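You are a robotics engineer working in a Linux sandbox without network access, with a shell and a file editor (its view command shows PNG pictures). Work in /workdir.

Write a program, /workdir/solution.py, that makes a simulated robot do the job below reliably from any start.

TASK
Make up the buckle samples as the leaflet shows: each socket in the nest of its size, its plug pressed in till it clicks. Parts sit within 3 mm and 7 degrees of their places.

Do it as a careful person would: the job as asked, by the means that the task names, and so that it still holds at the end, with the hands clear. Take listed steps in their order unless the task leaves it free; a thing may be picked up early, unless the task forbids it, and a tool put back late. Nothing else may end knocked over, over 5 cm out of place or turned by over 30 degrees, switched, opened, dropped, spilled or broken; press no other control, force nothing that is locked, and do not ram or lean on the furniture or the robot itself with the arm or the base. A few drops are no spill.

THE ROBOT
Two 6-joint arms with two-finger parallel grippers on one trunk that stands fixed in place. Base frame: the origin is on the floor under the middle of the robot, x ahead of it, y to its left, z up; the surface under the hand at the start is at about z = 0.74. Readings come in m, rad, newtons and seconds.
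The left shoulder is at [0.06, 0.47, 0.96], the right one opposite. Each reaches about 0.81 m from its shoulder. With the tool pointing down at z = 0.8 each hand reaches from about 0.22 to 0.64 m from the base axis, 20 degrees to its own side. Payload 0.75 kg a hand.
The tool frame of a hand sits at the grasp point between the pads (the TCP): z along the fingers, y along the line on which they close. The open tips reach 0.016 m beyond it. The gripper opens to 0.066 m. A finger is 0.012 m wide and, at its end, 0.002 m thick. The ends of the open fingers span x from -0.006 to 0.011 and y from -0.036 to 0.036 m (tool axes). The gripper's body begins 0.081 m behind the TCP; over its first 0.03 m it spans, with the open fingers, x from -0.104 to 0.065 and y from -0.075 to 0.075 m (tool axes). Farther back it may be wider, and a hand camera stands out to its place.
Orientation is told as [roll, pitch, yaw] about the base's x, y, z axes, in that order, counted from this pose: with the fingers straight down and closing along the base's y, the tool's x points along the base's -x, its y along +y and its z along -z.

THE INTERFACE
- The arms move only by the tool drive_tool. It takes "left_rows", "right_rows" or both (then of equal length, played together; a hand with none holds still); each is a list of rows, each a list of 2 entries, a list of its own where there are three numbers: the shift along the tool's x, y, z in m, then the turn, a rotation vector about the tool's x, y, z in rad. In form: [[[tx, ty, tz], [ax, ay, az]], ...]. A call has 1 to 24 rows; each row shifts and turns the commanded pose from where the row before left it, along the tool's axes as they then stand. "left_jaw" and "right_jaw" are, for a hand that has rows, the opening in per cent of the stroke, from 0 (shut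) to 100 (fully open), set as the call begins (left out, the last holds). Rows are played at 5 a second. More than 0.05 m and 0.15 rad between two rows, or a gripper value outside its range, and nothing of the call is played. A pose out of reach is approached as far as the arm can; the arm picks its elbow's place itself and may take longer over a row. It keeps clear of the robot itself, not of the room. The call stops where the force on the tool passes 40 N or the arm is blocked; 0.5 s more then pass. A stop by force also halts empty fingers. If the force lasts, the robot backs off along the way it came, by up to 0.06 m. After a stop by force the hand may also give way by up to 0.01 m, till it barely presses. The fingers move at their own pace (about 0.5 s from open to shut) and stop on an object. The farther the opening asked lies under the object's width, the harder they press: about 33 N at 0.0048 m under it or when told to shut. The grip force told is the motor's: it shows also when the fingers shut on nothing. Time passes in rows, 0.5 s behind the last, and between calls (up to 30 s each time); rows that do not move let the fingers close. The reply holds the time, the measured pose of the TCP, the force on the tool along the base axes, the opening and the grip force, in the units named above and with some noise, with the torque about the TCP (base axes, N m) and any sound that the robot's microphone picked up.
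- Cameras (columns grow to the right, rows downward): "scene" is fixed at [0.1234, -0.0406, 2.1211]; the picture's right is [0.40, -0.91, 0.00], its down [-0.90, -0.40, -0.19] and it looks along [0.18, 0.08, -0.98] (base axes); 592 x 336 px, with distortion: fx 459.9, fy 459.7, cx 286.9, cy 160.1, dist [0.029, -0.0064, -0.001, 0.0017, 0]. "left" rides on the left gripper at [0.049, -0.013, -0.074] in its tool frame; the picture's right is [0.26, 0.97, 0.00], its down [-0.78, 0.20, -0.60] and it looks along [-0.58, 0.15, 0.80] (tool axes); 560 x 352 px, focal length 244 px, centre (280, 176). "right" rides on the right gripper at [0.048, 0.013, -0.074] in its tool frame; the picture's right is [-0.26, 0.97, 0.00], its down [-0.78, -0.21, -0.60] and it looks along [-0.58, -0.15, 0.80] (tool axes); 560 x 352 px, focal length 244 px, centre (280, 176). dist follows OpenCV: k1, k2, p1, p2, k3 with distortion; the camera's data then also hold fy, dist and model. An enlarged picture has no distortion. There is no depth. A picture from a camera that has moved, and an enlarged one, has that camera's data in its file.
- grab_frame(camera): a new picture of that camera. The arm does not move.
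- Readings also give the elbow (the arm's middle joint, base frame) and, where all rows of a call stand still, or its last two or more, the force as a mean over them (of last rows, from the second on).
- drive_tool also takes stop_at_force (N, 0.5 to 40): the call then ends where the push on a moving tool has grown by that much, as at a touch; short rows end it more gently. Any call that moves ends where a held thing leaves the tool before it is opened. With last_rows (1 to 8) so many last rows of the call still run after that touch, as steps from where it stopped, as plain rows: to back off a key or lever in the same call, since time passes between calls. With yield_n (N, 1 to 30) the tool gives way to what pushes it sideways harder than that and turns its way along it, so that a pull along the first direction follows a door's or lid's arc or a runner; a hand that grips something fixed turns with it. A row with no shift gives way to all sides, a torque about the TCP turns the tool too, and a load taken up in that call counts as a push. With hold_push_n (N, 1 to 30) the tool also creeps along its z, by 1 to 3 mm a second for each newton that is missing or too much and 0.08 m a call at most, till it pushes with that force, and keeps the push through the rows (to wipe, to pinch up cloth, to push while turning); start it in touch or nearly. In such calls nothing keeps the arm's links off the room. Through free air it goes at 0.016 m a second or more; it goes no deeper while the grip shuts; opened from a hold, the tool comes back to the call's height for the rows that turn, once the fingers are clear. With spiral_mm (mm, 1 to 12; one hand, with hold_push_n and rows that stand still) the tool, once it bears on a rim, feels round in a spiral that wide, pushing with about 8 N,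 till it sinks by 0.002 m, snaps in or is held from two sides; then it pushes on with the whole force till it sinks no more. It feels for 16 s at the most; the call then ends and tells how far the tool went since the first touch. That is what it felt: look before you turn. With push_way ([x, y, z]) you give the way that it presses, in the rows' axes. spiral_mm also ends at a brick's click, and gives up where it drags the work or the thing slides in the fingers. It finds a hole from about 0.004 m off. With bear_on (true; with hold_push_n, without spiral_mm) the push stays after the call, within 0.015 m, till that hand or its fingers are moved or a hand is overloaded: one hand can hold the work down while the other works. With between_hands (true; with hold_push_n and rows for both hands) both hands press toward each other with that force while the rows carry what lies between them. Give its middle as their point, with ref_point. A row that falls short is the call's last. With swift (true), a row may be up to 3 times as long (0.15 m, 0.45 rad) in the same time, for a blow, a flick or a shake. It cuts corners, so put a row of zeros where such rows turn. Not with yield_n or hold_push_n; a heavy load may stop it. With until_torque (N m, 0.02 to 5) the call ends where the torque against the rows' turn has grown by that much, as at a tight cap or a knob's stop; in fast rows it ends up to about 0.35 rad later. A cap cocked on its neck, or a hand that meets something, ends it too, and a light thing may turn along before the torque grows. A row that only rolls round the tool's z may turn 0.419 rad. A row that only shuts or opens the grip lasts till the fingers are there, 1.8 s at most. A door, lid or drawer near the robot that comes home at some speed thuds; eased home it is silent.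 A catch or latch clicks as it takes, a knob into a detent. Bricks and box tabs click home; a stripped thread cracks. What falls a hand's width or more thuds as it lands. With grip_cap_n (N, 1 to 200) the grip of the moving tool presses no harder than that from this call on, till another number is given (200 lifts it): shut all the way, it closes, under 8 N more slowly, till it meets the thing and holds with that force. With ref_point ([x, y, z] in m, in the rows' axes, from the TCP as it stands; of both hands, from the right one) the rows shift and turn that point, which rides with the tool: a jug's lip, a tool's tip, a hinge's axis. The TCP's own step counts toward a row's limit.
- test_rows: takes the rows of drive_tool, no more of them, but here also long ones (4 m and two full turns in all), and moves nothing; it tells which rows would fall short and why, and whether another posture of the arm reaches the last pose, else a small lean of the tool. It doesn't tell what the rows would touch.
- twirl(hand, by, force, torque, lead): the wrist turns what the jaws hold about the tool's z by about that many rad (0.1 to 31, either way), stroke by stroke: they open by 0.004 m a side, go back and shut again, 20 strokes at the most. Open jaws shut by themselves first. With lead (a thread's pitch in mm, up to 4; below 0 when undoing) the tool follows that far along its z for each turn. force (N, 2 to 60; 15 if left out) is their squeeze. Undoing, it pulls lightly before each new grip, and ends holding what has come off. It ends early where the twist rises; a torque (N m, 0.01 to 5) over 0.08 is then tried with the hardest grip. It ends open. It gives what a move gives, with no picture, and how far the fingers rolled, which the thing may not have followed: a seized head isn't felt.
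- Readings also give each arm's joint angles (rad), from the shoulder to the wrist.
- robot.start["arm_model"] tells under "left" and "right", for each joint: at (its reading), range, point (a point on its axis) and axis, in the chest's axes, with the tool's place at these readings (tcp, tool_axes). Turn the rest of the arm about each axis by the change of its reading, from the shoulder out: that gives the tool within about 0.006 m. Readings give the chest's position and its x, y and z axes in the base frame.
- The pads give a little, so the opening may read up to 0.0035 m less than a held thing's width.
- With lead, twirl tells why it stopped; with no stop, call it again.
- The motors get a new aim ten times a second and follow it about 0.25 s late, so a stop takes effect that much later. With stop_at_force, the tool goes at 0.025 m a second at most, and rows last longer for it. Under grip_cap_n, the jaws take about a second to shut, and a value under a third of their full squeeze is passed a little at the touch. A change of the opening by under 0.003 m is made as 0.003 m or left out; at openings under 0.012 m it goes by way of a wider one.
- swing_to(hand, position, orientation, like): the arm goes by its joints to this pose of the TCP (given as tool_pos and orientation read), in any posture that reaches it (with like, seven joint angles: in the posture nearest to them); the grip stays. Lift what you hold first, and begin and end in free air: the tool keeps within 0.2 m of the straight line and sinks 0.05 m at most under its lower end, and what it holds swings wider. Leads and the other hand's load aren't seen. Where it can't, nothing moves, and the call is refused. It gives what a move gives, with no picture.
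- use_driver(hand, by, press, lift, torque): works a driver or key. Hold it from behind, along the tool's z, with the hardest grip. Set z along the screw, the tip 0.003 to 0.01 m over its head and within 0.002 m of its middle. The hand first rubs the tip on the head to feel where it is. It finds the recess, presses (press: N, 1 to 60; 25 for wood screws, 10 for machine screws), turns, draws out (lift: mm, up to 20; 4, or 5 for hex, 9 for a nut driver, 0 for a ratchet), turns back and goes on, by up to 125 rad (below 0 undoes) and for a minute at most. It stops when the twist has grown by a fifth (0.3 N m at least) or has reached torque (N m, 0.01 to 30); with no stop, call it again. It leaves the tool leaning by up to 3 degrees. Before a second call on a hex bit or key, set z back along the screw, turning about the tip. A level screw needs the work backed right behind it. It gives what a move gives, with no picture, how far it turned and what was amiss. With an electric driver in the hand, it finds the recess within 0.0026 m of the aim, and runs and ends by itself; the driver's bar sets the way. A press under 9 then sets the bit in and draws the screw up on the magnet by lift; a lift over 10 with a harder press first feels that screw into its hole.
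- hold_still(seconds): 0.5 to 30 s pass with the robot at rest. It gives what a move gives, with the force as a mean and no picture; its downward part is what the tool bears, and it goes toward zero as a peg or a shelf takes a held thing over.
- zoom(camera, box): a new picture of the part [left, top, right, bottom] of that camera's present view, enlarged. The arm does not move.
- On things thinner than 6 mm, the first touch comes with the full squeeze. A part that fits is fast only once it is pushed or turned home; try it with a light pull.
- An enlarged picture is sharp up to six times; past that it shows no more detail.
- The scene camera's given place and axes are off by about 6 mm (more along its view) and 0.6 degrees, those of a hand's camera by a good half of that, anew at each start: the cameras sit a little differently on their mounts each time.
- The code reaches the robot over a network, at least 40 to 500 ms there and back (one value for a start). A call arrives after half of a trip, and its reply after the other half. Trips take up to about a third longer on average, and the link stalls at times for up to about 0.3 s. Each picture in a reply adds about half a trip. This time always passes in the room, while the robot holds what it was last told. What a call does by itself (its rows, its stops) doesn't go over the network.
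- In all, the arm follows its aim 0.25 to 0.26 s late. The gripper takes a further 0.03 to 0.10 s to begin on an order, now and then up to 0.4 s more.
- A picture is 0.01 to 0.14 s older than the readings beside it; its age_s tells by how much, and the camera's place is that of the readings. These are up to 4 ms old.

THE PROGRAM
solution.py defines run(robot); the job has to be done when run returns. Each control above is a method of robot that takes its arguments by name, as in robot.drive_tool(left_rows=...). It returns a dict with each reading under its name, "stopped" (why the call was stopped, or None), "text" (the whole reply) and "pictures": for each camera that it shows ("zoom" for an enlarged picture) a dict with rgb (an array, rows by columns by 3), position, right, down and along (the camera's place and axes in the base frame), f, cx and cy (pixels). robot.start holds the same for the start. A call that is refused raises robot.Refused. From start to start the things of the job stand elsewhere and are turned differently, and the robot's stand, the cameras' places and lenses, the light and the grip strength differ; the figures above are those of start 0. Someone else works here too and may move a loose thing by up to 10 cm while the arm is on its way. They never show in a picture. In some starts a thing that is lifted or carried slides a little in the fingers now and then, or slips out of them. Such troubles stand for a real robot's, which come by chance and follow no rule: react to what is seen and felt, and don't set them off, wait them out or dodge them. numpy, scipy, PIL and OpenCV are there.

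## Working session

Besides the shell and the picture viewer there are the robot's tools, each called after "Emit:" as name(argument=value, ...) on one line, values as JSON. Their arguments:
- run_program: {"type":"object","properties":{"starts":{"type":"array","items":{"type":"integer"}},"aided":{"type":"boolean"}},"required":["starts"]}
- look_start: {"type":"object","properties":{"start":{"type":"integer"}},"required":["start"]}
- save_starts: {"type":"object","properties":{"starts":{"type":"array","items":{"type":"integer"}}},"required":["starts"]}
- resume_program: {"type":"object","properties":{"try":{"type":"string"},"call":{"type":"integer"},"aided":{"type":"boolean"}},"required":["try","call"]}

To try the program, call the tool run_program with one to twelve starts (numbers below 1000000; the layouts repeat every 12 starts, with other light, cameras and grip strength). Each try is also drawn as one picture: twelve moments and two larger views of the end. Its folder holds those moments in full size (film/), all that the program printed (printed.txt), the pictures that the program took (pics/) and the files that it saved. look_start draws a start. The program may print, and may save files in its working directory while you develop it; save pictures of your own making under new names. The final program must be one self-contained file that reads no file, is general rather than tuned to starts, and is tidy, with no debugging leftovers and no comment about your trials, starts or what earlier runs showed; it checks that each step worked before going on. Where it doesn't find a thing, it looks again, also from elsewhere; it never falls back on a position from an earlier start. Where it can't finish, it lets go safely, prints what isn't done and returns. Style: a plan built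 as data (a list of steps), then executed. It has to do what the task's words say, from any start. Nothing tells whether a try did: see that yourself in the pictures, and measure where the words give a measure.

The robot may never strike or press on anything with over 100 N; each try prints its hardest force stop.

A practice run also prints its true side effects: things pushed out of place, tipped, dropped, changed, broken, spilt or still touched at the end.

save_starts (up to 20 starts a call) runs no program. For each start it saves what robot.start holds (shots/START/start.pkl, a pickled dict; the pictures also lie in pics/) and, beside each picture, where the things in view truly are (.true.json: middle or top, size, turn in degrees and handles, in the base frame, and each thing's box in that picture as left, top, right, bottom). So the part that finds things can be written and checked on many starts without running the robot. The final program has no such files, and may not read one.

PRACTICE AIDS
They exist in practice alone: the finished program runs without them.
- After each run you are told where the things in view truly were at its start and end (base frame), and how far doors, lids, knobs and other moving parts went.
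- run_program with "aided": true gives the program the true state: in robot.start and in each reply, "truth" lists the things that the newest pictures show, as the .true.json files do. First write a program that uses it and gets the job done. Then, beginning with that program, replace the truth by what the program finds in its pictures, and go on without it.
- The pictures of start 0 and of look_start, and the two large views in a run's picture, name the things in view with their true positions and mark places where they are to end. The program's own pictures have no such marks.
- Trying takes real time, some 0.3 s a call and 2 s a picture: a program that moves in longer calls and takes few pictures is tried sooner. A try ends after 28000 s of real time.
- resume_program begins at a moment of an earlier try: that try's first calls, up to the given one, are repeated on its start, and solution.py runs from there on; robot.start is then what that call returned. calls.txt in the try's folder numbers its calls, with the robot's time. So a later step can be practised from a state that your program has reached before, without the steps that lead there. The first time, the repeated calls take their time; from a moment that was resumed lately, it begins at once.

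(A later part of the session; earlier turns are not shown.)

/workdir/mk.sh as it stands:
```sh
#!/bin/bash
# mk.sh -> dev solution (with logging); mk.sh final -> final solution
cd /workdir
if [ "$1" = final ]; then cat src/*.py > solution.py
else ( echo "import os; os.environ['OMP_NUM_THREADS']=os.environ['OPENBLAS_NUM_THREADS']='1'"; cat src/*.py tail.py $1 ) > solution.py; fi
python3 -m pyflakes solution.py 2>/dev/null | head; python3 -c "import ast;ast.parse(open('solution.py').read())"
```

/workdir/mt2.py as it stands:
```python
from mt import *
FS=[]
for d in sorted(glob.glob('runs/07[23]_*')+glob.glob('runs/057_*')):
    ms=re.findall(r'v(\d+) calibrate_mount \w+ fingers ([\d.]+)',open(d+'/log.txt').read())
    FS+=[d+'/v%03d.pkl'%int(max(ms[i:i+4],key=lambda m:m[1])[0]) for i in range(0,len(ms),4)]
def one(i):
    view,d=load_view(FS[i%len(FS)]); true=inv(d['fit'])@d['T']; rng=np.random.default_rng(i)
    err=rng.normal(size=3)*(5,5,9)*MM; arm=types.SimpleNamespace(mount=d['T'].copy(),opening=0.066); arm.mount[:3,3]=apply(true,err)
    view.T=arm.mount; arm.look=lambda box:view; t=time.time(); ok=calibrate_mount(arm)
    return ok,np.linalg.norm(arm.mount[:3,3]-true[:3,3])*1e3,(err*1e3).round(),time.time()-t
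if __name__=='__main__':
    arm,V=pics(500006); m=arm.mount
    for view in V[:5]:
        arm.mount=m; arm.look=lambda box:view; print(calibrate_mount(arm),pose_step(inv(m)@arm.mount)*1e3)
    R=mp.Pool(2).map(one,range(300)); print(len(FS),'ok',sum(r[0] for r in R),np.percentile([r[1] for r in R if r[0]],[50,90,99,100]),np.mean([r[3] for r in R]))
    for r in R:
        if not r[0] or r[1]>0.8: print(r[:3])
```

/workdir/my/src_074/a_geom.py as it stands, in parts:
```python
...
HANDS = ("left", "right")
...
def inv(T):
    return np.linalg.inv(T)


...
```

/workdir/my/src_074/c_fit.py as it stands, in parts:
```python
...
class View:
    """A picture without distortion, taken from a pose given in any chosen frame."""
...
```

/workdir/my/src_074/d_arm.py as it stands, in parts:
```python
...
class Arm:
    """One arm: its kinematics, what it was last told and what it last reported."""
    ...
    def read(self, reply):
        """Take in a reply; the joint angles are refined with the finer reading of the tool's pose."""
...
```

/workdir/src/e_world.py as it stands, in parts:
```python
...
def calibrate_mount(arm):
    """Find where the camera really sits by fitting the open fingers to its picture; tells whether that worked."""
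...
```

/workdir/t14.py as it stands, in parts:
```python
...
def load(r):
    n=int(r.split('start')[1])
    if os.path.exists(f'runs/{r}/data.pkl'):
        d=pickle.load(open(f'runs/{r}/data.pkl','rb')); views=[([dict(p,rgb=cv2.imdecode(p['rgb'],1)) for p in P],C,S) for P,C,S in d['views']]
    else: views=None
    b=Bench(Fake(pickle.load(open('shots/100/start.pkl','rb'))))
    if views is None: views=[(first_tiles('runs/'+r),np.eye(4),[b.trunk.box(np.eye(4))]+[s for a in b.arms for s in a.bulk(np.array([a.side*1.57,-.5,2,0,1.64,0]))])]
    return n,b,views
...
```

Emit:
save_starts(starts=[500,501,502,503,504,505,506,507,508,509,510,511,512,513,514,515,516,517,518,519])

```text
shots/500: start.pkl, pics/000_scene.true.json, pics/000_right.true.json, pics/000_left.true.json
shots/501: start.pkl, pics/000_scene.true.json, pics/000_right.true.json, pics/000_left.true.json
shots/502: start.pkl, pics/000_scene.true.json, pics/000_right.true.json, pics/000_left.true.json
shots/503: start.pkl, pics/000_scene.true.json, pics/000_right.true.json, pics/000_left.true.json
shots/504: start.pkl, pics/000_scene.true.json, pics/000_right.true.json, pics/000_left.true.json
shots/505: start.pkl, pics/000_scene.true.json, pics/000_right.true.json, pics/000_left.true.json
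shots/506: start.pkl, pics/000_scene.true.json, pics/000_right.true.json, pics/000_left.true.json
shots/507: start.pkl, pics/000_scene.true.json, pics/000_right.true.json, pics/000_left.true.json
shots/508: start.pkl, pics/000_scene.true.json, pics/000_right.true.json, pics/000_left.true.json
shots/509: start.pkl, pics/000_scene.true.json, pics/000_right.true.json, pics/000_left.true.json
shots/510: start.pkl, pics/000_scene.true.json, pics/000_right.true.json, pics/000_left.true.json
shots/511: start.pkl, pics/000_scene.true.json, pics/000_right.true.json, pics/000_left.true.json
shots/512: start.pkl, pics/000_scene.true.json, pics/000_right.true.json, pics/000_left.true.json
shots/513: start.pkl, pics/000_scene.true.json, pics/000_right.true.json, pics/000_left.true.json
shots/514: start.pkl, pics/000_scene.true.json, pics/000_right.true.json, pics/000_left.true.json
shots/515: start.pkl, pics/000_scene.true.json, pics/000_right.true.json, pics/000_left.true.json
shots/516: start.pkl, pics/000_scene.true.json, pics/000_right.true.json, pics/000_left.true.json
shots/517: start.pkl, pics/000_scene.true.json, pics/000_right.true.json, pics/000_left.true.json
shots/518: start.pkl, pics/000_scene.true.json, pics/000_right.true.json, pics/000_left.true.json
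shots/519: start.pkl, pics/000_scene.true.json, pics/000_right.true.json, pics/000_left.true.json
```

```bash
cd /workdir; cat > scan.py <<'EOF'
from cov import *
def one(s):
    st=pickle.load(open(f'shots/{s}/start.pkl','rb')); o={}
    for h in HANDS:
        arm=Arm(types.SimpleNamespace(start=st),h); p=st['pictures'][h]; m=arm.mount
        l,t,r,b=ROUND_FINGERTIPS; k=560/(r-l); rgb=cv2.resize(p['rgb'][t:b,l:r],None,fx=k,fy=k,interpolation=cv2.INTER_CUBIC)
        arm.look=lambda box:View(dict(rgb=rgb,f=p['f']*k,cx=(p['cx']-l)*k,cy=(p['cy']-t)*k),m)
        o[h+' ok']=float(calibrate_mount(arm)); e=(inv(m)@arm.mount)[:3,3]*1e3
        o[h+' ex'],o[h+' ey'],o[h+' ez']=e; o[h+' f']=p['f']
    for c in ('scene','left','right'):
        im=st['pictures'][c]['rgb'].astype(np.float32); g=im.mean(2); lg=np.log(np.median(im.reshape(-1,3),axis=0)+4)
        o[c+' light']=np.percentile(g,75); o[c+' warm']=lg[0]-lg[2]; o[c+' green']=2*lg[1]-lg[0]-lg[2]
        o[c+' noise']=np.median(np.abs(g-cv2.GaussianBlur(g,(0,0),1)))
        o[c+' sharp']=np.percentile(np.abs(cv2.Laplacian(g,cv2.CV_32F)),99.7)/np.percentile(np.abs(cv2.Laplacian(cv2.GaussianBlur(g,(0,0),2),cv2.CV_32F)),99.7)
    p=st['pictures']['scene']; o['eye x'],o['eye y'],o['eye z']=p['position']; o['scene f']=p['f']; o['chest z']=st['chest position'][2]
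    return o
if __name__=='__main__':
    S=list(range(int(sys.argv[1]),int(sys.argv[2]))); R=mp.Pool(2).map(one,S); pickle.dump((S,R),open('my/scan.pkl','wb'))
    for k in R[0]:
        v=np.array([r[k] for r in R]); i=np.argsort(v)
        print('%-12s med %.2f lo'%(k,np.median(v)),*['%d:%.2f'%(S[j],v[j]) for j in i[:2]],'hi',*['%d:%.2f'%(S[j],v[j]) for j in i[-2:]])
    print('not ok',[(s,h) for s,r in zip(S,R) for h in HANDS if not r[h+' ok']])
EOF
python3 scan.py 400 520
```

```text
left ok      med 1.00 lo 400:1.00 401:1.00 hi 518:1.00 519:1.00
left ex      med -0.32 lo 453:-5.36 407:-4.96 hi 467:6.09 423:6.27
left ey      med 0.75 lo 416:-4.14 403:-3.32 hi 459:4.79 418:5.30
left ez      med 0.85 lo 477:-8.59 422:-8.55 hi 458:8.30 459:13.24
left f       med 244.10 lo 400:244.10 401:244.10 hi 518:244.10 519:244.10
right ok     med 1.00 lo 405:0.00 423:0.00 hi 518:1.00 519:1.00
right ex     med 0.33 lo 493:-6.16 427:-2.61 hi 498:4.55 517:5.53
right ey     med 0.10 lo 473:-4.00 427:-3.36 hi 503:4.24 422:4.95
right ez     med 0.00 lo 412:-11.57 439:-10.52 hi 442:10.61 459:11.35
right f      med 244.10 lo 400:244.10 401:244.10 hi 518:244.10 519:244.10
scene light  med 167.17 lo 433:97.33 508:129.67 hi 481:224.33 506:229.00
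scene warm   med -0.10 lo 431:-0.29 475:-0.29 hi 420:0.16 489:0.16
scene green  med 0.10 lo 446:-0.04 518:-0.02 hi 484:0.18 428:0.20
scene noise  med 0.77 lo 507:0.45 409:0.45 hi 490:1.46 473:1.48
scene sharp  med 13.60 lo 461:8.23 519:8.68 hi 474:19.74 483:20.04
left light   med 161.67 lo 474:123.00 433:131.67 hi 406:213.33 485:245.33
left warm    med -0.15 lo 400:-0.28 507:-0.27 hi 486:0.01 498:0.04
left green   med 0.09 lo 480:0.01 493:0.02 hi 465:0.15 475:0.16
left noise   med 0.75 lo 517:0.39 421:0.40 hi 413:1.43 478:1.46
left sharp   med 9.43 lo 459:3.81 457:4.20 hi 415:24.09 478:24.45
right light  med 176.50 lo 510:135.67 496:136.00 hi 481:234.33 471:244.67
right warm   med -0.13 lo 446:-0.41 480:-0.30 hi 450:0.05 488:0.10
right green  med 0.09 lo 478:-0.01 493:0.02 hi 475:0.26 457:0.27
right noise  med 0.74 lo 465:0.40 429:0.40 hi 458:1.41 469:1.41
right sharp  med 10.28 lo 408:4.09 518:4.36 hi 510:25.05 460:25.46
eye x        med 0.25 lo 417:-0.07 488:-0.06 hi 459:0.36 442:0.37
eye y        med -0.06 lo 405:-0.75 412:-0.66 hi 400:0.31 425:0.32
eye z        med 1.79 lo 459:1.53 514:1.66 hi 482:2.26 488:2.27
scene f      med 411.55 lo 468:240.00 420:274.20 hi 512:465.20 513:465.20
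chest z      med 0.96 lo 449:0.96 489:0.96 hi 504:0.96 519:0.96
not ok [(405, 'right'), (423, 'right'), (438, 'right'), (457, 'right'), (470, 'right'), (482, 'right'), (488, 'right'), (505, 'right')]
```

```bash
cd /workdir && python3 - <<'EOF'
import cv2,numpy as np
ims=[]
for s,c in ((405,'right'),(423,'right'),(457,'right'),(505,'right'),(468,'scene'),(433,'scene'),(506,'scene'),(405,'scene'),(485,'left'),(471,'right'),(446,'right'),(459,'scene')):
    im=cv2.resize(cv2.imread(f'shots/{s}/pics/000_{c}.png'),(320,190),interpolation=cv2.INTER_AREA); cv2.putText(im,f'{s} {c}',(4,16),0,.5,(0,0,255),2); ims.append(im)
cv2.imwrite('my/a.png',np.vstack([np.hstack(ims[i:i+4]) for i in (0,4,8)]))
EOF
./mk.sh
```

```text
(no output)
```

View /workdir/my/a.png

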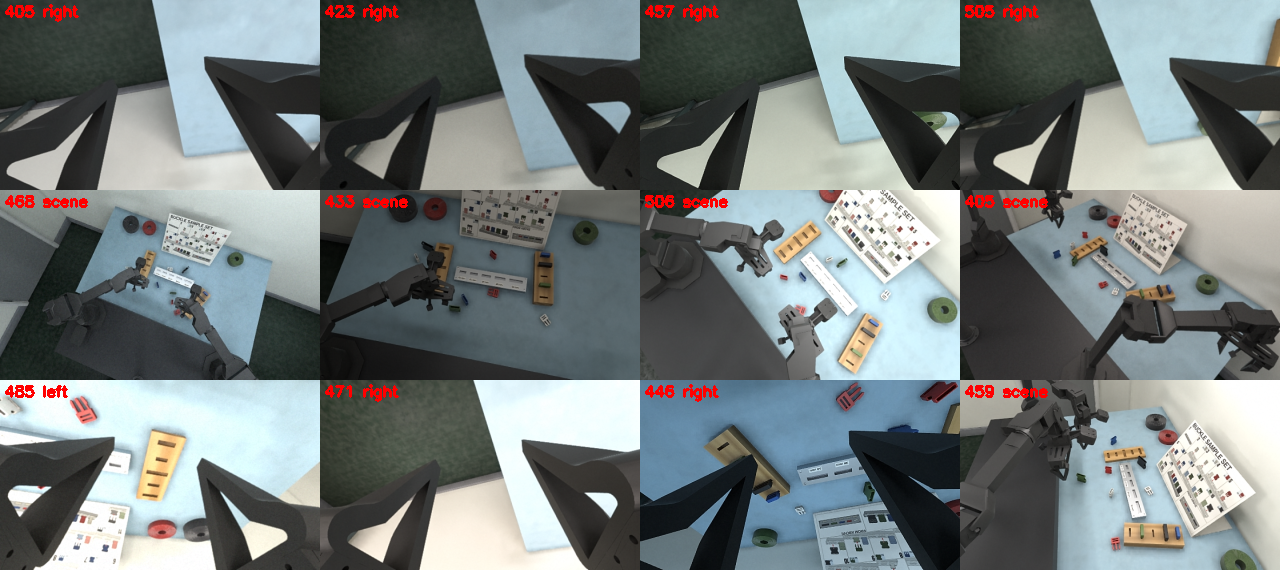

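Emit:
run_program(starts=[500006,459,412,468,433,506,405,485,471,446,457,420])

```text
start 500006: the program ran to its end; ended at 959 s after 616 calls; force stops 0; side effects: none; picture: runs/083_start500006/film.png
truly, at the start (base frame, m): white buckle socket middle [0.607, 0.078, 0.76], turned -16.0 degrees; red buckle socket middle [0.388, 0.151, 0.761], turned -53.0 degrees; blue buckle socket middle [0.458, 0.097, 0.762], turned -90.0 degrees; green buckle socket middle [0.643, 0.027, 0.764], turned -9.0 degrees; black buckle socket middle [0.329, 0.273, 0.766], turned 25.0 degrees; white buckle plug middle [0.706, -0.212, 0.745], turned -85.0 degrees; red buckle plug middle [0.354, -0.006, 0.746], turned 29.0 degrees; blue buckle plug middle [0.561, -0.256, 0.778], turned -74.0 degrees; green buckle plug middle [0.422, -0.295, 0.777], turned -74.0 degrees; black buckle plug middle [0.515, -0.269, 0.774], turned -74.0 degrees; socket holder middle [0.551, 0.245, 0.748], turned -90.0 degrees; plug holder middle [0.468, -0.282, 0.758], turned -74.0 degrees
truly, at the end (base frame, m): white buckle socket middle [0.542, 0.131, 0.77], turned -91.0 degrees; red buckle socket middle [0.542, 0.08, 0.771], turned -90.0 degrees; blue buckle socket middle [0.542, 0.022, 0.772], turned -90.0 degrees; green buckle socket middle [0.542, -0.043, 0.774], turned 90.0 degrees; black buckle socket middle [0.542, -0.116, 0.776], turned -90.0 degrees; white buckle plug middle [0.542, 0.131, 0.79], turned 89.0 degrees; red buckle plug middle [0.542, 0.08, 0.791], turned 89.0 degrees; blue buckle plug middle [0.542, 0.022, 0.792], turned -90.0 degrees; green buckle plug middle [0.542, -0.043, 0.793], turned -90.0 degrees; black buckle plug middle [0.542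, -0.116, 0.796], turned -90.0 degrees
Setback at the white plug into its socket: the white plug is not where it seemed to be.
All five buckles are made up.

start 459: the program ran to its end; ended at 1010 s after 567 calls; force stops 0; side effects: none; picture: runs/083_start459/film.png
truly, at the start (base frame, m): white buckle socket middle [0.43, -0.019, 0.76], turned 54.0 degrees; red buckle socket middle [0.438, 0.129, 0.761], turned 158.0 degrees; blue buckle socket middle [0.506, 0.359, 0.762], turned 36.0 degrees; green buckle socket middle [0.29, 0.099, 0.764], turned 148.0 degrees; black buckle socket middle [0.63, 0.146, 0.766], turned -64.0 degrees; white buckle plug middle [0.621, -0.03, 0.745], turned -165.0 degrees; red buckle plug middle [0.41, -0.256, 0.746], turned 179.0 degrees; blue buckle plug middle [0.661, -0.274, 0.778], turned -102.0 degrees; green buckle plug middle [0.52, -0.243, 0.777], turned -102.0 degrees; black buckle plug middle [0.614, -0.264, 0.774], turned -102.0 degrees; socket holder middle [0.551, 0.245, 0.748], turned -90.0 degrees
truly, at the end (base frame, m): white buckle socket middle [0.542, 0.131, 0.77], turned 90.0 degrees; red buckle socket middle [0.542, 0.08, 0.771], turned 90.0 degrees; blue buckle socket middle [0.542, 0.021, 0.772], turned 90.0 degrees; green buckle socket middle [0.542, -0.043, 0.774], turned -90.0 degrees; black buckle socket middle [0.542, -0.116, 0.776], turned -90.0 degrees; white buckle plug middle [0.542, 0.131, 0.79], turned 90.0 degrees; red buckle plug middle [0.542, 0.08, 0.791], turned 89.0 degrees; blue buckle plug middle [0.542, 0.021, 0.792], turned -90.0 degrees; green buckle plug middle [0.542, -0.043, 0.793], turned -89.0 degrees; black buckle plug middle [0.542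, -0.116, 0.796], turned -90.0 degrees
Setback at the white plug into its socket: the white plug is not where it seemed to be.
All five buckles are made up.

start 412: the program ran to its end; ended at 968 s after 538 calls; force stops 0; side effects: none; picture: runs/083_start412/film.png
truly, at the start (base frame, m): white buckle socket middle [0.609, 0.065, 0.76], turned -110.0 degrees; red buckle socket middle [0.377, 0.191, 0.761], turned -99.0 degrees; blue buckle socket middle [0.51, 0.368, 0.762], turned -158.0 degrees; green buckle socket middle [0.617, -0.029, 0.764], turned -41.0 degrees; black buckle socket middle [0.472, -0.004, 0.766], turned 112.0 degrees; white buckle plug middle [0.483, -0.102, 0.745], turned 175.0 degrees; red buckle plug middle [0.463, -0.361, 0.746], turned -88.0 degrees; blue buckle plug middle [0.589, -0.244, 0.778], turned -77.0 degrees; green buckle plug middle [0.449, -0.278, 0.777], turned -77.0 degrees; black buckle plug middle [0.542, -0.255, 0.774], turned -77.0 degrees; plug holder middle [0.495, -0.267, 0.758], turned -77.0 degrees
truly, at the end (base frame, m): white buckle socket middle [0.542, 0.131, 0.77], turned -90.0 degrees; red buckle socket middle [0.542, 0.079, 0.771], turned -90.0 degrees; blue buckle socket middle [0.542, 0.021, 0.772], turned -91.0 degrees; green buckle socket middle [0.542, -0.043, 0.774], turned -90.0 degrees; black buckle socket middle [0.542, -0.116, 0.776], turned 90.0 degrees; white buckle plug middle [0.542, 0.131, 0.79], turned 90.0 degrees; red buckle plug middle [0.542, 0.079, 0.791], turned -90.0 degrees; blue buckle plug middle [0.542, 0.021, 0.792], turned -91.0 degrees; green buckle plug middle [0.542, -0.043, 0.793], turned 90.0 degrees; black buckle plug middle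 [0.542, -0.116, 0.796], turned -90.0 degrees
All five buckles are made up.

start 468: the program ran to its end; ended at 1144 s after 583 calls; force stops 0; side effects: none; picture: runs/083_start468/film.png
truly, at the start (base frame, m): red buckle socket middle [0.351, -0.051, 0.761], turned 15.0 degrees; blue buckle socket middle [0.432, 0.101, 0.762], turned 35.0 degrees; green buckle socket middle [0.416, -0.035, 0.764], turned -74.0 degrees; black buckle socket middle [0.622, -0.068, 0.766], turned 150.0 degrees; white buckle plug middle [0.587, 0.053, 0.745], turned 9.0 degrees; red buckle plug middle [0.294, -0.112, 0.746], turned 38.0 degrees; blue buckle plug middle [0.498, -0.265, 0.778], turned -113.0 degrees; green buckle plug middle [0.366, -0.208, 0.777], turned -113.0 degrees; black buckle plug middle [0.454, -0.246, 0.774], turned -113.0 degrees; plug holder middle [0.41, -0.227, 0.758], turned -113.0 degrees; socket holder middle [0.551, 0.245, 0.748], turned -90.0 degrees
truly, at the end (base frame, m): blue buckle socket middle [0.542, 0.021, 0.772], turned 90.0 degrees; green buckle socket middle [0.542, -0.043, 0.774], turned -90.0 degrees; black buckle socket middle [0.542, -0.115, 0.776], turned 90.0 degrees; white buckle plug middle [0.542, 0.131, 0.79], turned 90.0 degrees; red buckle plug middle [0.542, 0.079, 0.791], turned 90.0 degrees; blue buckle plug middle [0.542, 0.021, 0.792], turned -90.0 degrees; green buckle plug middle [0.542, -0.043, 0.793], turned -90.0 degrees; black buckle plug middle [0.542, -0.115, 0.796], turned -90.0 degrees
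Setback at the red plug into its socket: the red plug is not where it seemed to be.
All five buckles are made up.

start 433: the program ran to its end; ended at 1140 s after 590 calls; force stops 0; side effects: none; picture: runs/083_start433/film.png
truly, at the start (base frame, m): white buckle socket middle [0.572, 0.309, 0.76], turned 37.0 degrees; red buckle socket middle [0.651, -0.044, 0.761], turned -126.0 degrees; blue buckle socket middle [0.417, 0.047, 0.762], turned 42.0 degrees; green buckle socket middle [0.371, 0.083, 0.764], turned -86.0 degrees; black buckle socket middle [0.632, 0.269, 0.766], turned 72.0 degrees; white buckle plug middle [0.396, -0.315, 0.745], turned 134.0 degrees; red buckle plug middle [0.477, -0.071, 0.746], turned -5.0 degrees; blue buckle plug middle [0.677, -0.281, 0.778], turned -86.0 degrees; green buckle plug middle [0.533, -0.29, 0.777], turned -86.0 degrees; black buckle plug middle [0.629, -0.284, 0.774], turned -86.0 degrees; socket holder middle [0.551, 0.195, 0.748], turned -90.0 degrees
truly, at the end (base frame, m): white buckle socket middle [0.542, 0.081, 0.77], turned 90.0 degrees; red buckle socket middle [0.542, 0.029, 0.771], turned 89.0 degrees; blue buckle socket middle [0.542, -0.028, 0.772], turned 90.0 degrees; green buckle socket middle [0.542, -0.093, 0.774], turned -90.0 degrees; black buckle socket middle [0.542, -0.166, 0.776], turned 90.0 degrees; white buckle plug middle [0.542, 0.081, 0.79], turned 90.0 degrees; red buckle plug middle [0.542, 0.029, 0.791], turned 89.0 degrees; blue buckle plug middle [0.542, -0.028, 0.792], turned -90.0 degrees; green buckle plug middle [0.542, -0.093, 0.793], turned -90.0 degrees; black buckle plug middle [0.542, -0.166, 0.796], turned -90.0 degrees
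All five buckles are made up.

start 506: the program ran to its end; ended at 958 s after 606 calls; force stops 0; side effects: none; picture: runs/083_start506/film.png
truly, at the start (base frame, m): white buckle socket middle [0.607, 0.078, 0.76], turned -16.0 degrees; red buckle socket middle [0.388, 0.151, 0.761], turned -53.0 degrees; blue buckle socket middle [0.458, 0.097, 0.762], turned -90.0 degrees; green buckle socket middle [0.643, 0.027, 0.764], turned -9.0 degrees; black buckle socket middle [0.329, 0.273, 0.766], turned 25.0 degrees; white buckle plug middle [0.706, -0.212, 0.745], turned -85.0 degrees; red buckle plug middle [0.354, -0.006, 0.746], turned 29.0 degrees; blue buckle plug middle [0.561, -0.256, 0.778], turned -74.0 degrees; green buckle plug middle [0.422, -0.295, 0.777], turned -74.0 degrees; black buckle plug middle [0.515, -0.269, 0.774], turned -74.0 degrees; socket holder middle [0.551, 0.245, 0.748], turned -90.0 degrees; plug holder middle [0.468, -0.282, 0.758], turned -74.0 degrees
truly, at the end (base frame, m): white buckle socket middle [0.542, 0.131, 0.77], turned -90.0 degrees; red buckle socket middle [0.542, 0.08, 0.771], turned -91.0 degrees; blue buckle socket middle [0.542, 0.022, 0.772], turned -90.0 degrees; green buckle socket middle [0.542, -0.043, 0.774], turned -90.0 degrees; black buckle socket middle [0.542, -0.116, 0.776], turned -90.0 degrees; white buckle plug middle [0.542, 0.131, 0.79], turned 90.0 degrees; red buckle plug middle [0.542, 0.08, 0.791], turned 89.0 degrees; blue buckle plug middle [0.542, 0.022, 0.792], turned -90.0 degrees; green buckle plug middle [0.542, -0.043, 0.793], turned -90.0 degrees; black buckle plug middle [0.542, -0.116, 0.796], turned -90.0 degrees
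All five buckles are made up.

start 405: the program ran to its end; ended at 1040 s after 552 calls; force stops 0; side effects: none; picture: runs/083_start405/film.png
truly, at the start (base frame, m): white buckle socket middle [0.476, 0.266, 0.76], turned 179.0 degrees; red buckle socket middle [0.597, 0.3, 0.761], turned 127.0 degrees; blue buckle socket middle [0.358, 0.261, 0.762], turned 176.0 degrees; green buckle socket middle [0.408, 0.143, 0.764], turned -155.0 degrees; black buckle socket middle [0.593, 0.098, 0.766], turned -87.0 degrees; white buckle plug middle [0.45, -0.174, 0.745], turned -60.0 degrees; red buckle plug middle [0.432, -0.094, 0.746], turned -103.0 degrees; blue buckle plug middle [0.641, -0.369, 0.778], turned -119.0 degrees; green buckle plug middle [0.515, -0.3, 0.777], turned -119.0 degrees; black buckle plug middle [0.599, -0.346, 0.774], turned -119.0 degrees; socket holder middle [0.551, 0.195, 0.748], turned -90.0 degrees
truly, at the end (base frame, m): white buckle socket middle [0.542, 0.081, 0.77], turned -90.0 degrees; red buckle socket middle [0.542, 0.03, 0.771], turned 90.0 degrees; blue buckle socket middle [0.542, -0.028, 0.772], turned -90.0 degrees; green buckle socket middle [0.542, -0.093, 0.774], turned -90.0 degrees; black buckle socket middle [0.542, -0.166, 0.776], turned -90.0 degrees; white buckle plug middle [0.542, 0.081, 0.79], turned 90.0 degrees; red buckle plug middle [0.542, 0.03, 0.791], turned 90.0 degrees; blue buckle plug middle [0.542, -0.028, 0.792], turned -90.0 degrees; green buckle plug middle [0.542, -0.093, 0.793], turned -90.0 degrees; black buckle plug middle [0.542, -0.166, 0.796], turned -90.0 degrees
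All five buckles are made up.

start 485: the program ran to its end; ended at 980 s after 629 calls; force stops 0; side effects: none; picture: runs/083_start485/film.png
truly, at the start (base frame, m): white buckle socket middle [0.445, -0.025, 0.76], turned 40.0 degrees; red buckle socket middle [0.638, 0.006, 0.761], turned -44.0 degrees; blue buckle socket middle [0.344, 0.075, 0.762], turned 176.0 degrees; green buckle socket middle [0.613, 0.089, 0.764], turned 107.0 degrees; black buckle socket middle [0.287, 0.212, 0.766], turned -26.0 degrees; white buckle plug middle [0.49, -0.271, 0.745], turned 85.0 degrees; red buckle plug middle [0.422, 0.106, 0.746], turned 121.0 degrees; blue buckle plug middle [0.66, -0.174, 0.778], turned -90.0 degrees; green buckle plug middle [0.516, -0.174, 0.777], turned -90.0 degrees; black buckle plug middle [0.612, -0.174, 0.774], turned -90.0 degrees; socket holder middle [0.551, 0.295, 0.748], turned -90.0 degrees; plug holder middle [0.564, -0.174, 0.758], turned -90.0 degrees
truly, at the end (base frame, m): white buckle socket middle [0.542, 0.181, 0.77], turned 90.0 degrees; red buckle socket middle [0.542, 0.13, 0.771], turned -90.0 degrees; blue buckle socket middle [0.542, 0.072, 0.772], turned 90.0 degrees; green buckle socket middle [0.542, 0.007, 0.774], turned -89.0 degrees; black buckle socket middle [0.542, -0.066, 0.776], turned -90.0 degrees; white buckle plug middle [0.542, 0.181, 0.79], turned 90.0 degrees; red buckle plug middle [0.542, 0.13, 0.791], turned 89.0 degrees; blue buckle plug middle [0.542, 0.072, 0.792], turned -90.0 degrees; green buckle plug middle [0.542, 0.007, 0.793], turned -89.0 degrees; black buckle plug middle [0.542, -0.066, 0.796], turned -90.0 degrees
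All five buckles are made up.

start 471: the program ran to its end; ended at 963 s after 605 calls; force stops 0; side effects: none; picture: runs/083_start471/film.png
truly, at the start (base frame, m): white buckle socket middle [0.43, -0.019, 0.76], turned 54.0 degrees; red buckle socket middle [0.438, 0.129, 0.761], turned 158.0 degrees; blue buckle socket middle [0.506, 0.359, 0.762], turned 36.0 degrees; green buckle socket middle [0.29, 0.099, 0.764], turned 148.0 degrees; black buckle socket middle [0.63, 0.146, 0.766], turned -64.0 degrees; white buckle plug middle [0.621, -0.03, 0.745], turned -165.0 degrees; red buckle plug middle [0.41, -0.256, 0.746], turned 179.0 degrees; blue buckle plug middle [0.661, -0.274, 0.778], turned -102.0 degrees; green buckle plug middle [0.52, -0.243, 0.777], turned -102.0 degrees; black buckle plug middle [0.614, -0.264, 0.774], turned -102.0 degrees; socket holder middle [0.551, 0.245, 0.748], turned -90.0 degrees
truly, at the end (base frame, m): white buckle socket middle [0.542, 0.131, 0.77], turned 90.0 degrees; red buckle socket middle [0.542, 0.08, 0.771], turned 90.0 degrees; blue buckle socket middle [0.542, 0.021, 0.772], turned 89.0 degrees; green buckle socket middle [0.542, -0.043, 0.774], turned -89.0 degrees; black buckle socket middle [0.542, -0.116, 0.776], turned -90.0 degrees; white buckle plug middle [0.542, 0.131, 0.79], turned 90.0 degrees; red buckle plug middle [0.542, 0.08, 0.791], turned 90.0 degrees; blue buckle plug middle [0.542, 0.021, 0.792], turned -91.0 degrees; green buckle plug middle [0.542, -0.043, 0.793], turned -89.0 degrees; black buckle plug middle [0.542, -0.116, 0.796], turned -90.0 degrees
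Setback at the red plug into its socket: the red plug is not where it seemed to be.
All five buckles are made up.

start 446: the program ran to its end; ended at 1006 s after 646 calls; force stops 0; side effects: none; picture: runs/083_start446/film.png
truly, at the start (base frame, m): white buckle socket middle [0.607, 0.078, 0.76], turned -16.0 degrees; red buckle socket middle [0.388, 0.151, 0.761], turned -53.0 degrees; blue buckle socket middle [0.458, 0.097, 0.762], turned -90.0 degrees; green buckle socket middle [0.643, 0.027, 0.764], turned -9.0 degrees; black buckle socket middle [0.329, 0.273, 0.766], turned 25.0 degrees; white buckle plug middle [0.706, -0.212, 0.745], turned -85.0 degrees; red buckle plug middle [0.354, -0.006, 0.746], turned 29.0 degrees; blue buckle plug middle [0.561, -0.256, 0.778], turned -74.0 degrees; green buckle plug middle [0.422, -0.295, 0.777], turned -74.0 degrees; black buckle plug middle [0.515, -0.269, 0.774], turned -74.0 degrees; plug holder middle [0.468, -0.282, 0.758], turned -74.0 degrees; socket holder middle [0.551, 0.245, 0.748], turned -90.0 degrees
truly, at the end (base frame, m): white buckle socket middle [0.542, 0.131, 0.77], turned -90.0 degrees; red buckle socket middle [0.542, 0.08, 0.771], turned -90.0 degrees; blue buckle socket middle [0.542, 0.022, 0.772], turned -91.0 degrees; green buckle socket middle [0.542, -0.042, 0.774], turned -89.0 degrees; black buckle socket middle [0.542, -0.116, 0.776], turned -90.0 degrees; white buckle plug middle [0.542, 0.131, 0.79], turned 90.0 degrees; red buckle plug middle [0.542, 0.08, 0.791], turned 90.0 degrees; blue buckle plug middle [0.542, 0.022, 0.792], turned -91.0 degrees; green buckle plug middle [0.542, -0.042, 0.793], turned -90.0 degrees; black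 buckle plug middle [0.542, -0.116, 0.796], turned -90.0 degrees
All five buckles are made up.

start 457: the program ran to its end; ended at 1031 s after 666 calls; force stops 0; side effects: none; picture: runs/083_start457/film.png
truly, at the start (base frame, m): white buckle socket middle [0.572, 0.309, 0.76], turned 37.0 degrees; red buckle socket middle [0.651, -0.044, 0.761], turned -126.0 degrees; blue buckle socket middle [0.417, 0.047, 0.762], turned 42.0 degrees; green buckle socket middle [0.371, 0.083, 0.764], turned -86.0 degrees; black buckle socket middle [0.632, 0.269, 0.766], turned 72.0 degrees; white buckle plug middle [0.396, -0.315, 0.745], turned 134.0 degrees; red buckle plug middle [0.477, -0.071, 0.746], turned -5.0 degrees; blue buckle plug middle [0.677, -0.281, 0.778], turned -86.0 degrees; green buckle plug middle [0.533, -0.29, 0.777], turned -86.0 degrees; black buckle plug middle [0.629, -0.284, 0.774], turned -86.0 degrees; socket holder middle [0.551, 0.195, 0.748], turned -90.0 degrees
truly, at the end (base frame, m): white buckle socket middle [0.542, 0.081, 0.77], turned 90.0 degrees; red buckle socket middle [0.542, 0.029, 0.771], turned 90.0 degrees; blue buckle socket middle [0.542, -0.029, 0.772], turned 90.0 degrees; green buckle socket middle [0.542, -0.093, 0.774], turned -90.0 degrees; black buckle socket middle [0.542, -0.166, 0.776], turned 90.0 degrees; white buckle plug middle [0.542, 0.081, 0.79], turned 89.0 degrees; red buckle plug middle [0.542, 0.029, 0.791], turned 89.0 degrees; blue buckle plug middle [0.542, -0.029, 0.792], turned -90.0 degrees; green buckle plug middle [0.542, -0.093, 0.793], turned -90.0 degrees; black buckle plug middle [0.542, -0.166, 0.796], turned -90.0 degrees
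Setback at the red plug into its socket: the red plug is not where it seemed to be.
All five buckles are made up.

start 420: the program ran to its end; ended at 952 s after 573 calls; force stops 0; side effects: none; picture: runs/083_start420/film.png
truly, at the start (base frame, m): white buckle socket middle [0.469, 0.38, 0.76], turned -75.0 degrees; red buckle socket middle [0.351, -0.051, 0.761], turned 15.0 degrees; blue buckle socket middle [0.432, 0.101, 0.762], turned 35.0 degrees; green buckle socket middle [0.416, -0.035, 0.764], turned -74.0 degrees; black buckle socket middle [0.622, -0.068, 0.766], turned 150.0 degrees; white buckle plug middle [0.587, 0.053, 0.745], turned 9.0 degrees; red buckle plug middle [0.294, -0.112, 0.746], turned 38.0 degrees; blue buckle plug middle [0.498, -0.265, 0.778], turned -113.0 degrees; green buckle plug middle [0.366, -0.208, 0.777], turned -113.0 degrees; black buckle plug middle [0.454, -0.246, 0.774], turned -113.0 degrees; socket holder middle [0.551, 0.245, 0.748], turned -90.0 degrees; plug holder middle [0.41, -0.227, 0.758], turned -113.0 degrees
truly, at the end (base frame, m): blue buckle socket middle [0.542, 0.021, 0.772], turned 90.0 degrees; green buckle socket middle [0.542, -0.042, 0.774], turned -90.0 degrees; black buckle socket middle [0.542, -0.115, 0.776], turned 90.0 degrees; white buckle plug middle [0.542, 0.131, 0.79], turned 90.0 degrees; red buckle plug middle [0.542, 0.079, 0.791], turned 89.0 degrees; blue buckle plug middle [0.542, 0.021, 0.792], turned -90.0 degrees; green buckle plug middle [0.542, -0.042, 0.793], turned -90.0 degrees; black buckle plug middle [0.542, -0.115, 0.796], turned -90.0 degrees
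All five buckles are made up.
```

```bash
cd /workdir && rm -rf my/src_083 && cp -r src my/src_083; cat > near.py <<'EOF'
import sys,glob,re
for d in sorted(glob.glob('runs/'+sys.argv[1])):
    L=open(d+'/log.txt').read()
    def low(p,least=0):
        s=sorted((float(a),int(b)) for a,b in re.findall(p+r' ([\d.]+) (\d+)',L) if int(b)>least); return '%.2f'%s[0][0] if s else '-'
    ms=[float(x) for x in re.findall(r'calibrate_mount \w+ fingers ([\d.]+)',L)]
    held=re.findall(r'see_held fit \w+ \w+ ([\d.]+) .*\n.*see_held search \w+ \w+ ([\d.]+) \d+ \[(\S+) (\S+) (\S+)',L)
    slid=sum(float(h[1])>float(h[0])+0.04 and sum(float(x)**2 for x in h[2:])>9 for h in held)
    loc=sorted(float(x) for x in re.findall(r' see search \w+ (?:plug|socket) ([\d.]+)',L))
    print(d[5:],'mount',[max(ms[i:i+17]) for i in range(0,len(ms),17)],'cal',re.findall(r'sight_fixture search fixture ([\d.]+)',L).__len__(),low('sight_fixture search fixture'),
      'loc',[x for x in loc[:3]],'held %.2f'%min(max(float(h[0]),float(h[1])) for h in held),'slid',slid,'mouth',low(r'see_mouth search \w+ socket',50),
      'enter',L.count('ENTER'),'press-',L.count('PRESSED False'),'snap',L.count('snap'),'thud',L.count('thud'),'handviews',len(re.findall(r'eye \[.* 1\.[01]\d* *\]',L)),'end',L.split()[-3:])
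EOF
python3 near.py '083*'; python3 near.py '073*' | grep -o "slid [0-9]*\|thud [0-9]*" | tr '\n' ' '
```

```text
083_start405 mount [] cal 6 0.64 loc [0.75, 0.78, 0.79] held 0.73 slid 0 mouth 0.72 enter 10 press- 0 snap 5 thud 0 handviews 4 end ['1084', 'cpu', '153']
083_start412 mount [] cal 6 0.71 loc [0.19, 0.7, 0.74] held 0.68 slid 0 mouth 0.74 enter 11 press- 0 snap 5 thud 0 handviews 0 end ['1093', 'cpu', '163']
083_start420 mount [] cal 6 0.68 loc [0.61, 0.75, 0.75] held 0.65 slid 1 mouth 0.71 enter 10 press- 0 snap 5 thud 0 handviews 0 end ['1145', 'cpu', '169']
083_start433 mount [] cal 6 0.75 loc [0.75, 0.76, 0.76] held 0.68 slid 2 mouth 0.69 enter 10 press- 0 snap 5 thud 0 handviews 0 end ['1235', 'cpu', '200']
083_start446 mount [] cal 6 0.78 loc [0.48, 0.58, 0.72] held 0.75 slid 0 mouth 0.76 enter 10 press- 0 snap 5 thud 0 handviews 0 end ['1161', 'cpu', '160']
083_start457 mount [] cal 6 0.70 loc [0.04, 0.22, 0.25] held 0.68 slid 0 mouth 0.64 enter 10 press- 0 snap 5 thud 0 handviews 0 end ['1271', 'cpu', '214']
083_start459 mount [] cal 6 0.65 loc [0.03, 0.23, 0.24] held 0.58 slid 0 mouth 0.64 enter 10 press- 0 snap 5 thud 0 handviews 0 end ['1243', 'cpu', '218']
083_start468 mount [] cal 6 0.74 loc [0.01, 0.61, 0.76] held 0.63 slid 0 mouth 0.67 enter 10 press- 0 snap 5 thud 0 handviews 0 end ['1188', 'cpu', '174']
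083_start471 mount [] cal 7 0.56 loc [0.01, 0.18, 0.22] held 0.65 slid 0 mouth 0.54 enter 10 press- 0 snap 5 thud 0 handviews 0 end ['1175', 'cpu', '189']
083_start485 mount [] cal 7 0.56 loc [0.72, 0.73, 0.76] held 0.65 slid 3 mouth 0.61 enter 10 press- 0 snap 5 thud 0 handviews 0 end ['1171', 'cpu', '183']
083_start500006 mount [] cal 6 0.61 loc [0.03, 0.69, 0.75] held 0.64 slid 2 mouth 0.62 enter 10 press- 0 snap 5 thud 0 handviews 0 end ['1168', 'cpu', '176']
083_start506 mount [] cal 6 0.66 loc [0.57, 0.63, 0.71] held 0.72 slid 0 mouth 0.72 enter 10 press- 0 snap 5 thud 0 handviews 0 end ['1154', 'cpu', '172']
slid 0 thud 0 slid 0 thud 0 slid 0 thud 0 slid 1 thud 0 slid 1 thud 0 slid 0 thud 0 slid 6 thud 0 slid 0 thud 0 slid 1 thud 0 slid 0 thud 0 slid 0 thud 0 slid 3 thud 0 
```

```bash
cd /workdir && cat mk.sh && ./mk.sh final && awk 'length>120' solution.py | wc -l && wc -l solution.py && diff -r src my/src_083 && echo same && python3 -m py_compile solution.py && grep -n "open(\|pickle\|np.save\|np.load\|imwrite\|imread\|truth" solution.py
```

```text
#!/bin/bash
# mk.sh -> dev solution (with logging); mk.sh final -> final solution
cd /workdir
if [ "$1" = final ]; then cat src/*.py > solution.py
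else ( echo "import os; os.environ['OMP_NUM_THREADS']=os.environ['OPENBLAS_NUM_THREADS']='1'"; cat src/*.py tail.py $1 ) > solution.py; fi
python3 -m pyflakes solution.py 2>/dev/null | head; python3 -c "import ast;ast.parse(open('solution.py').read())"
0
2151 solution.py
same
```

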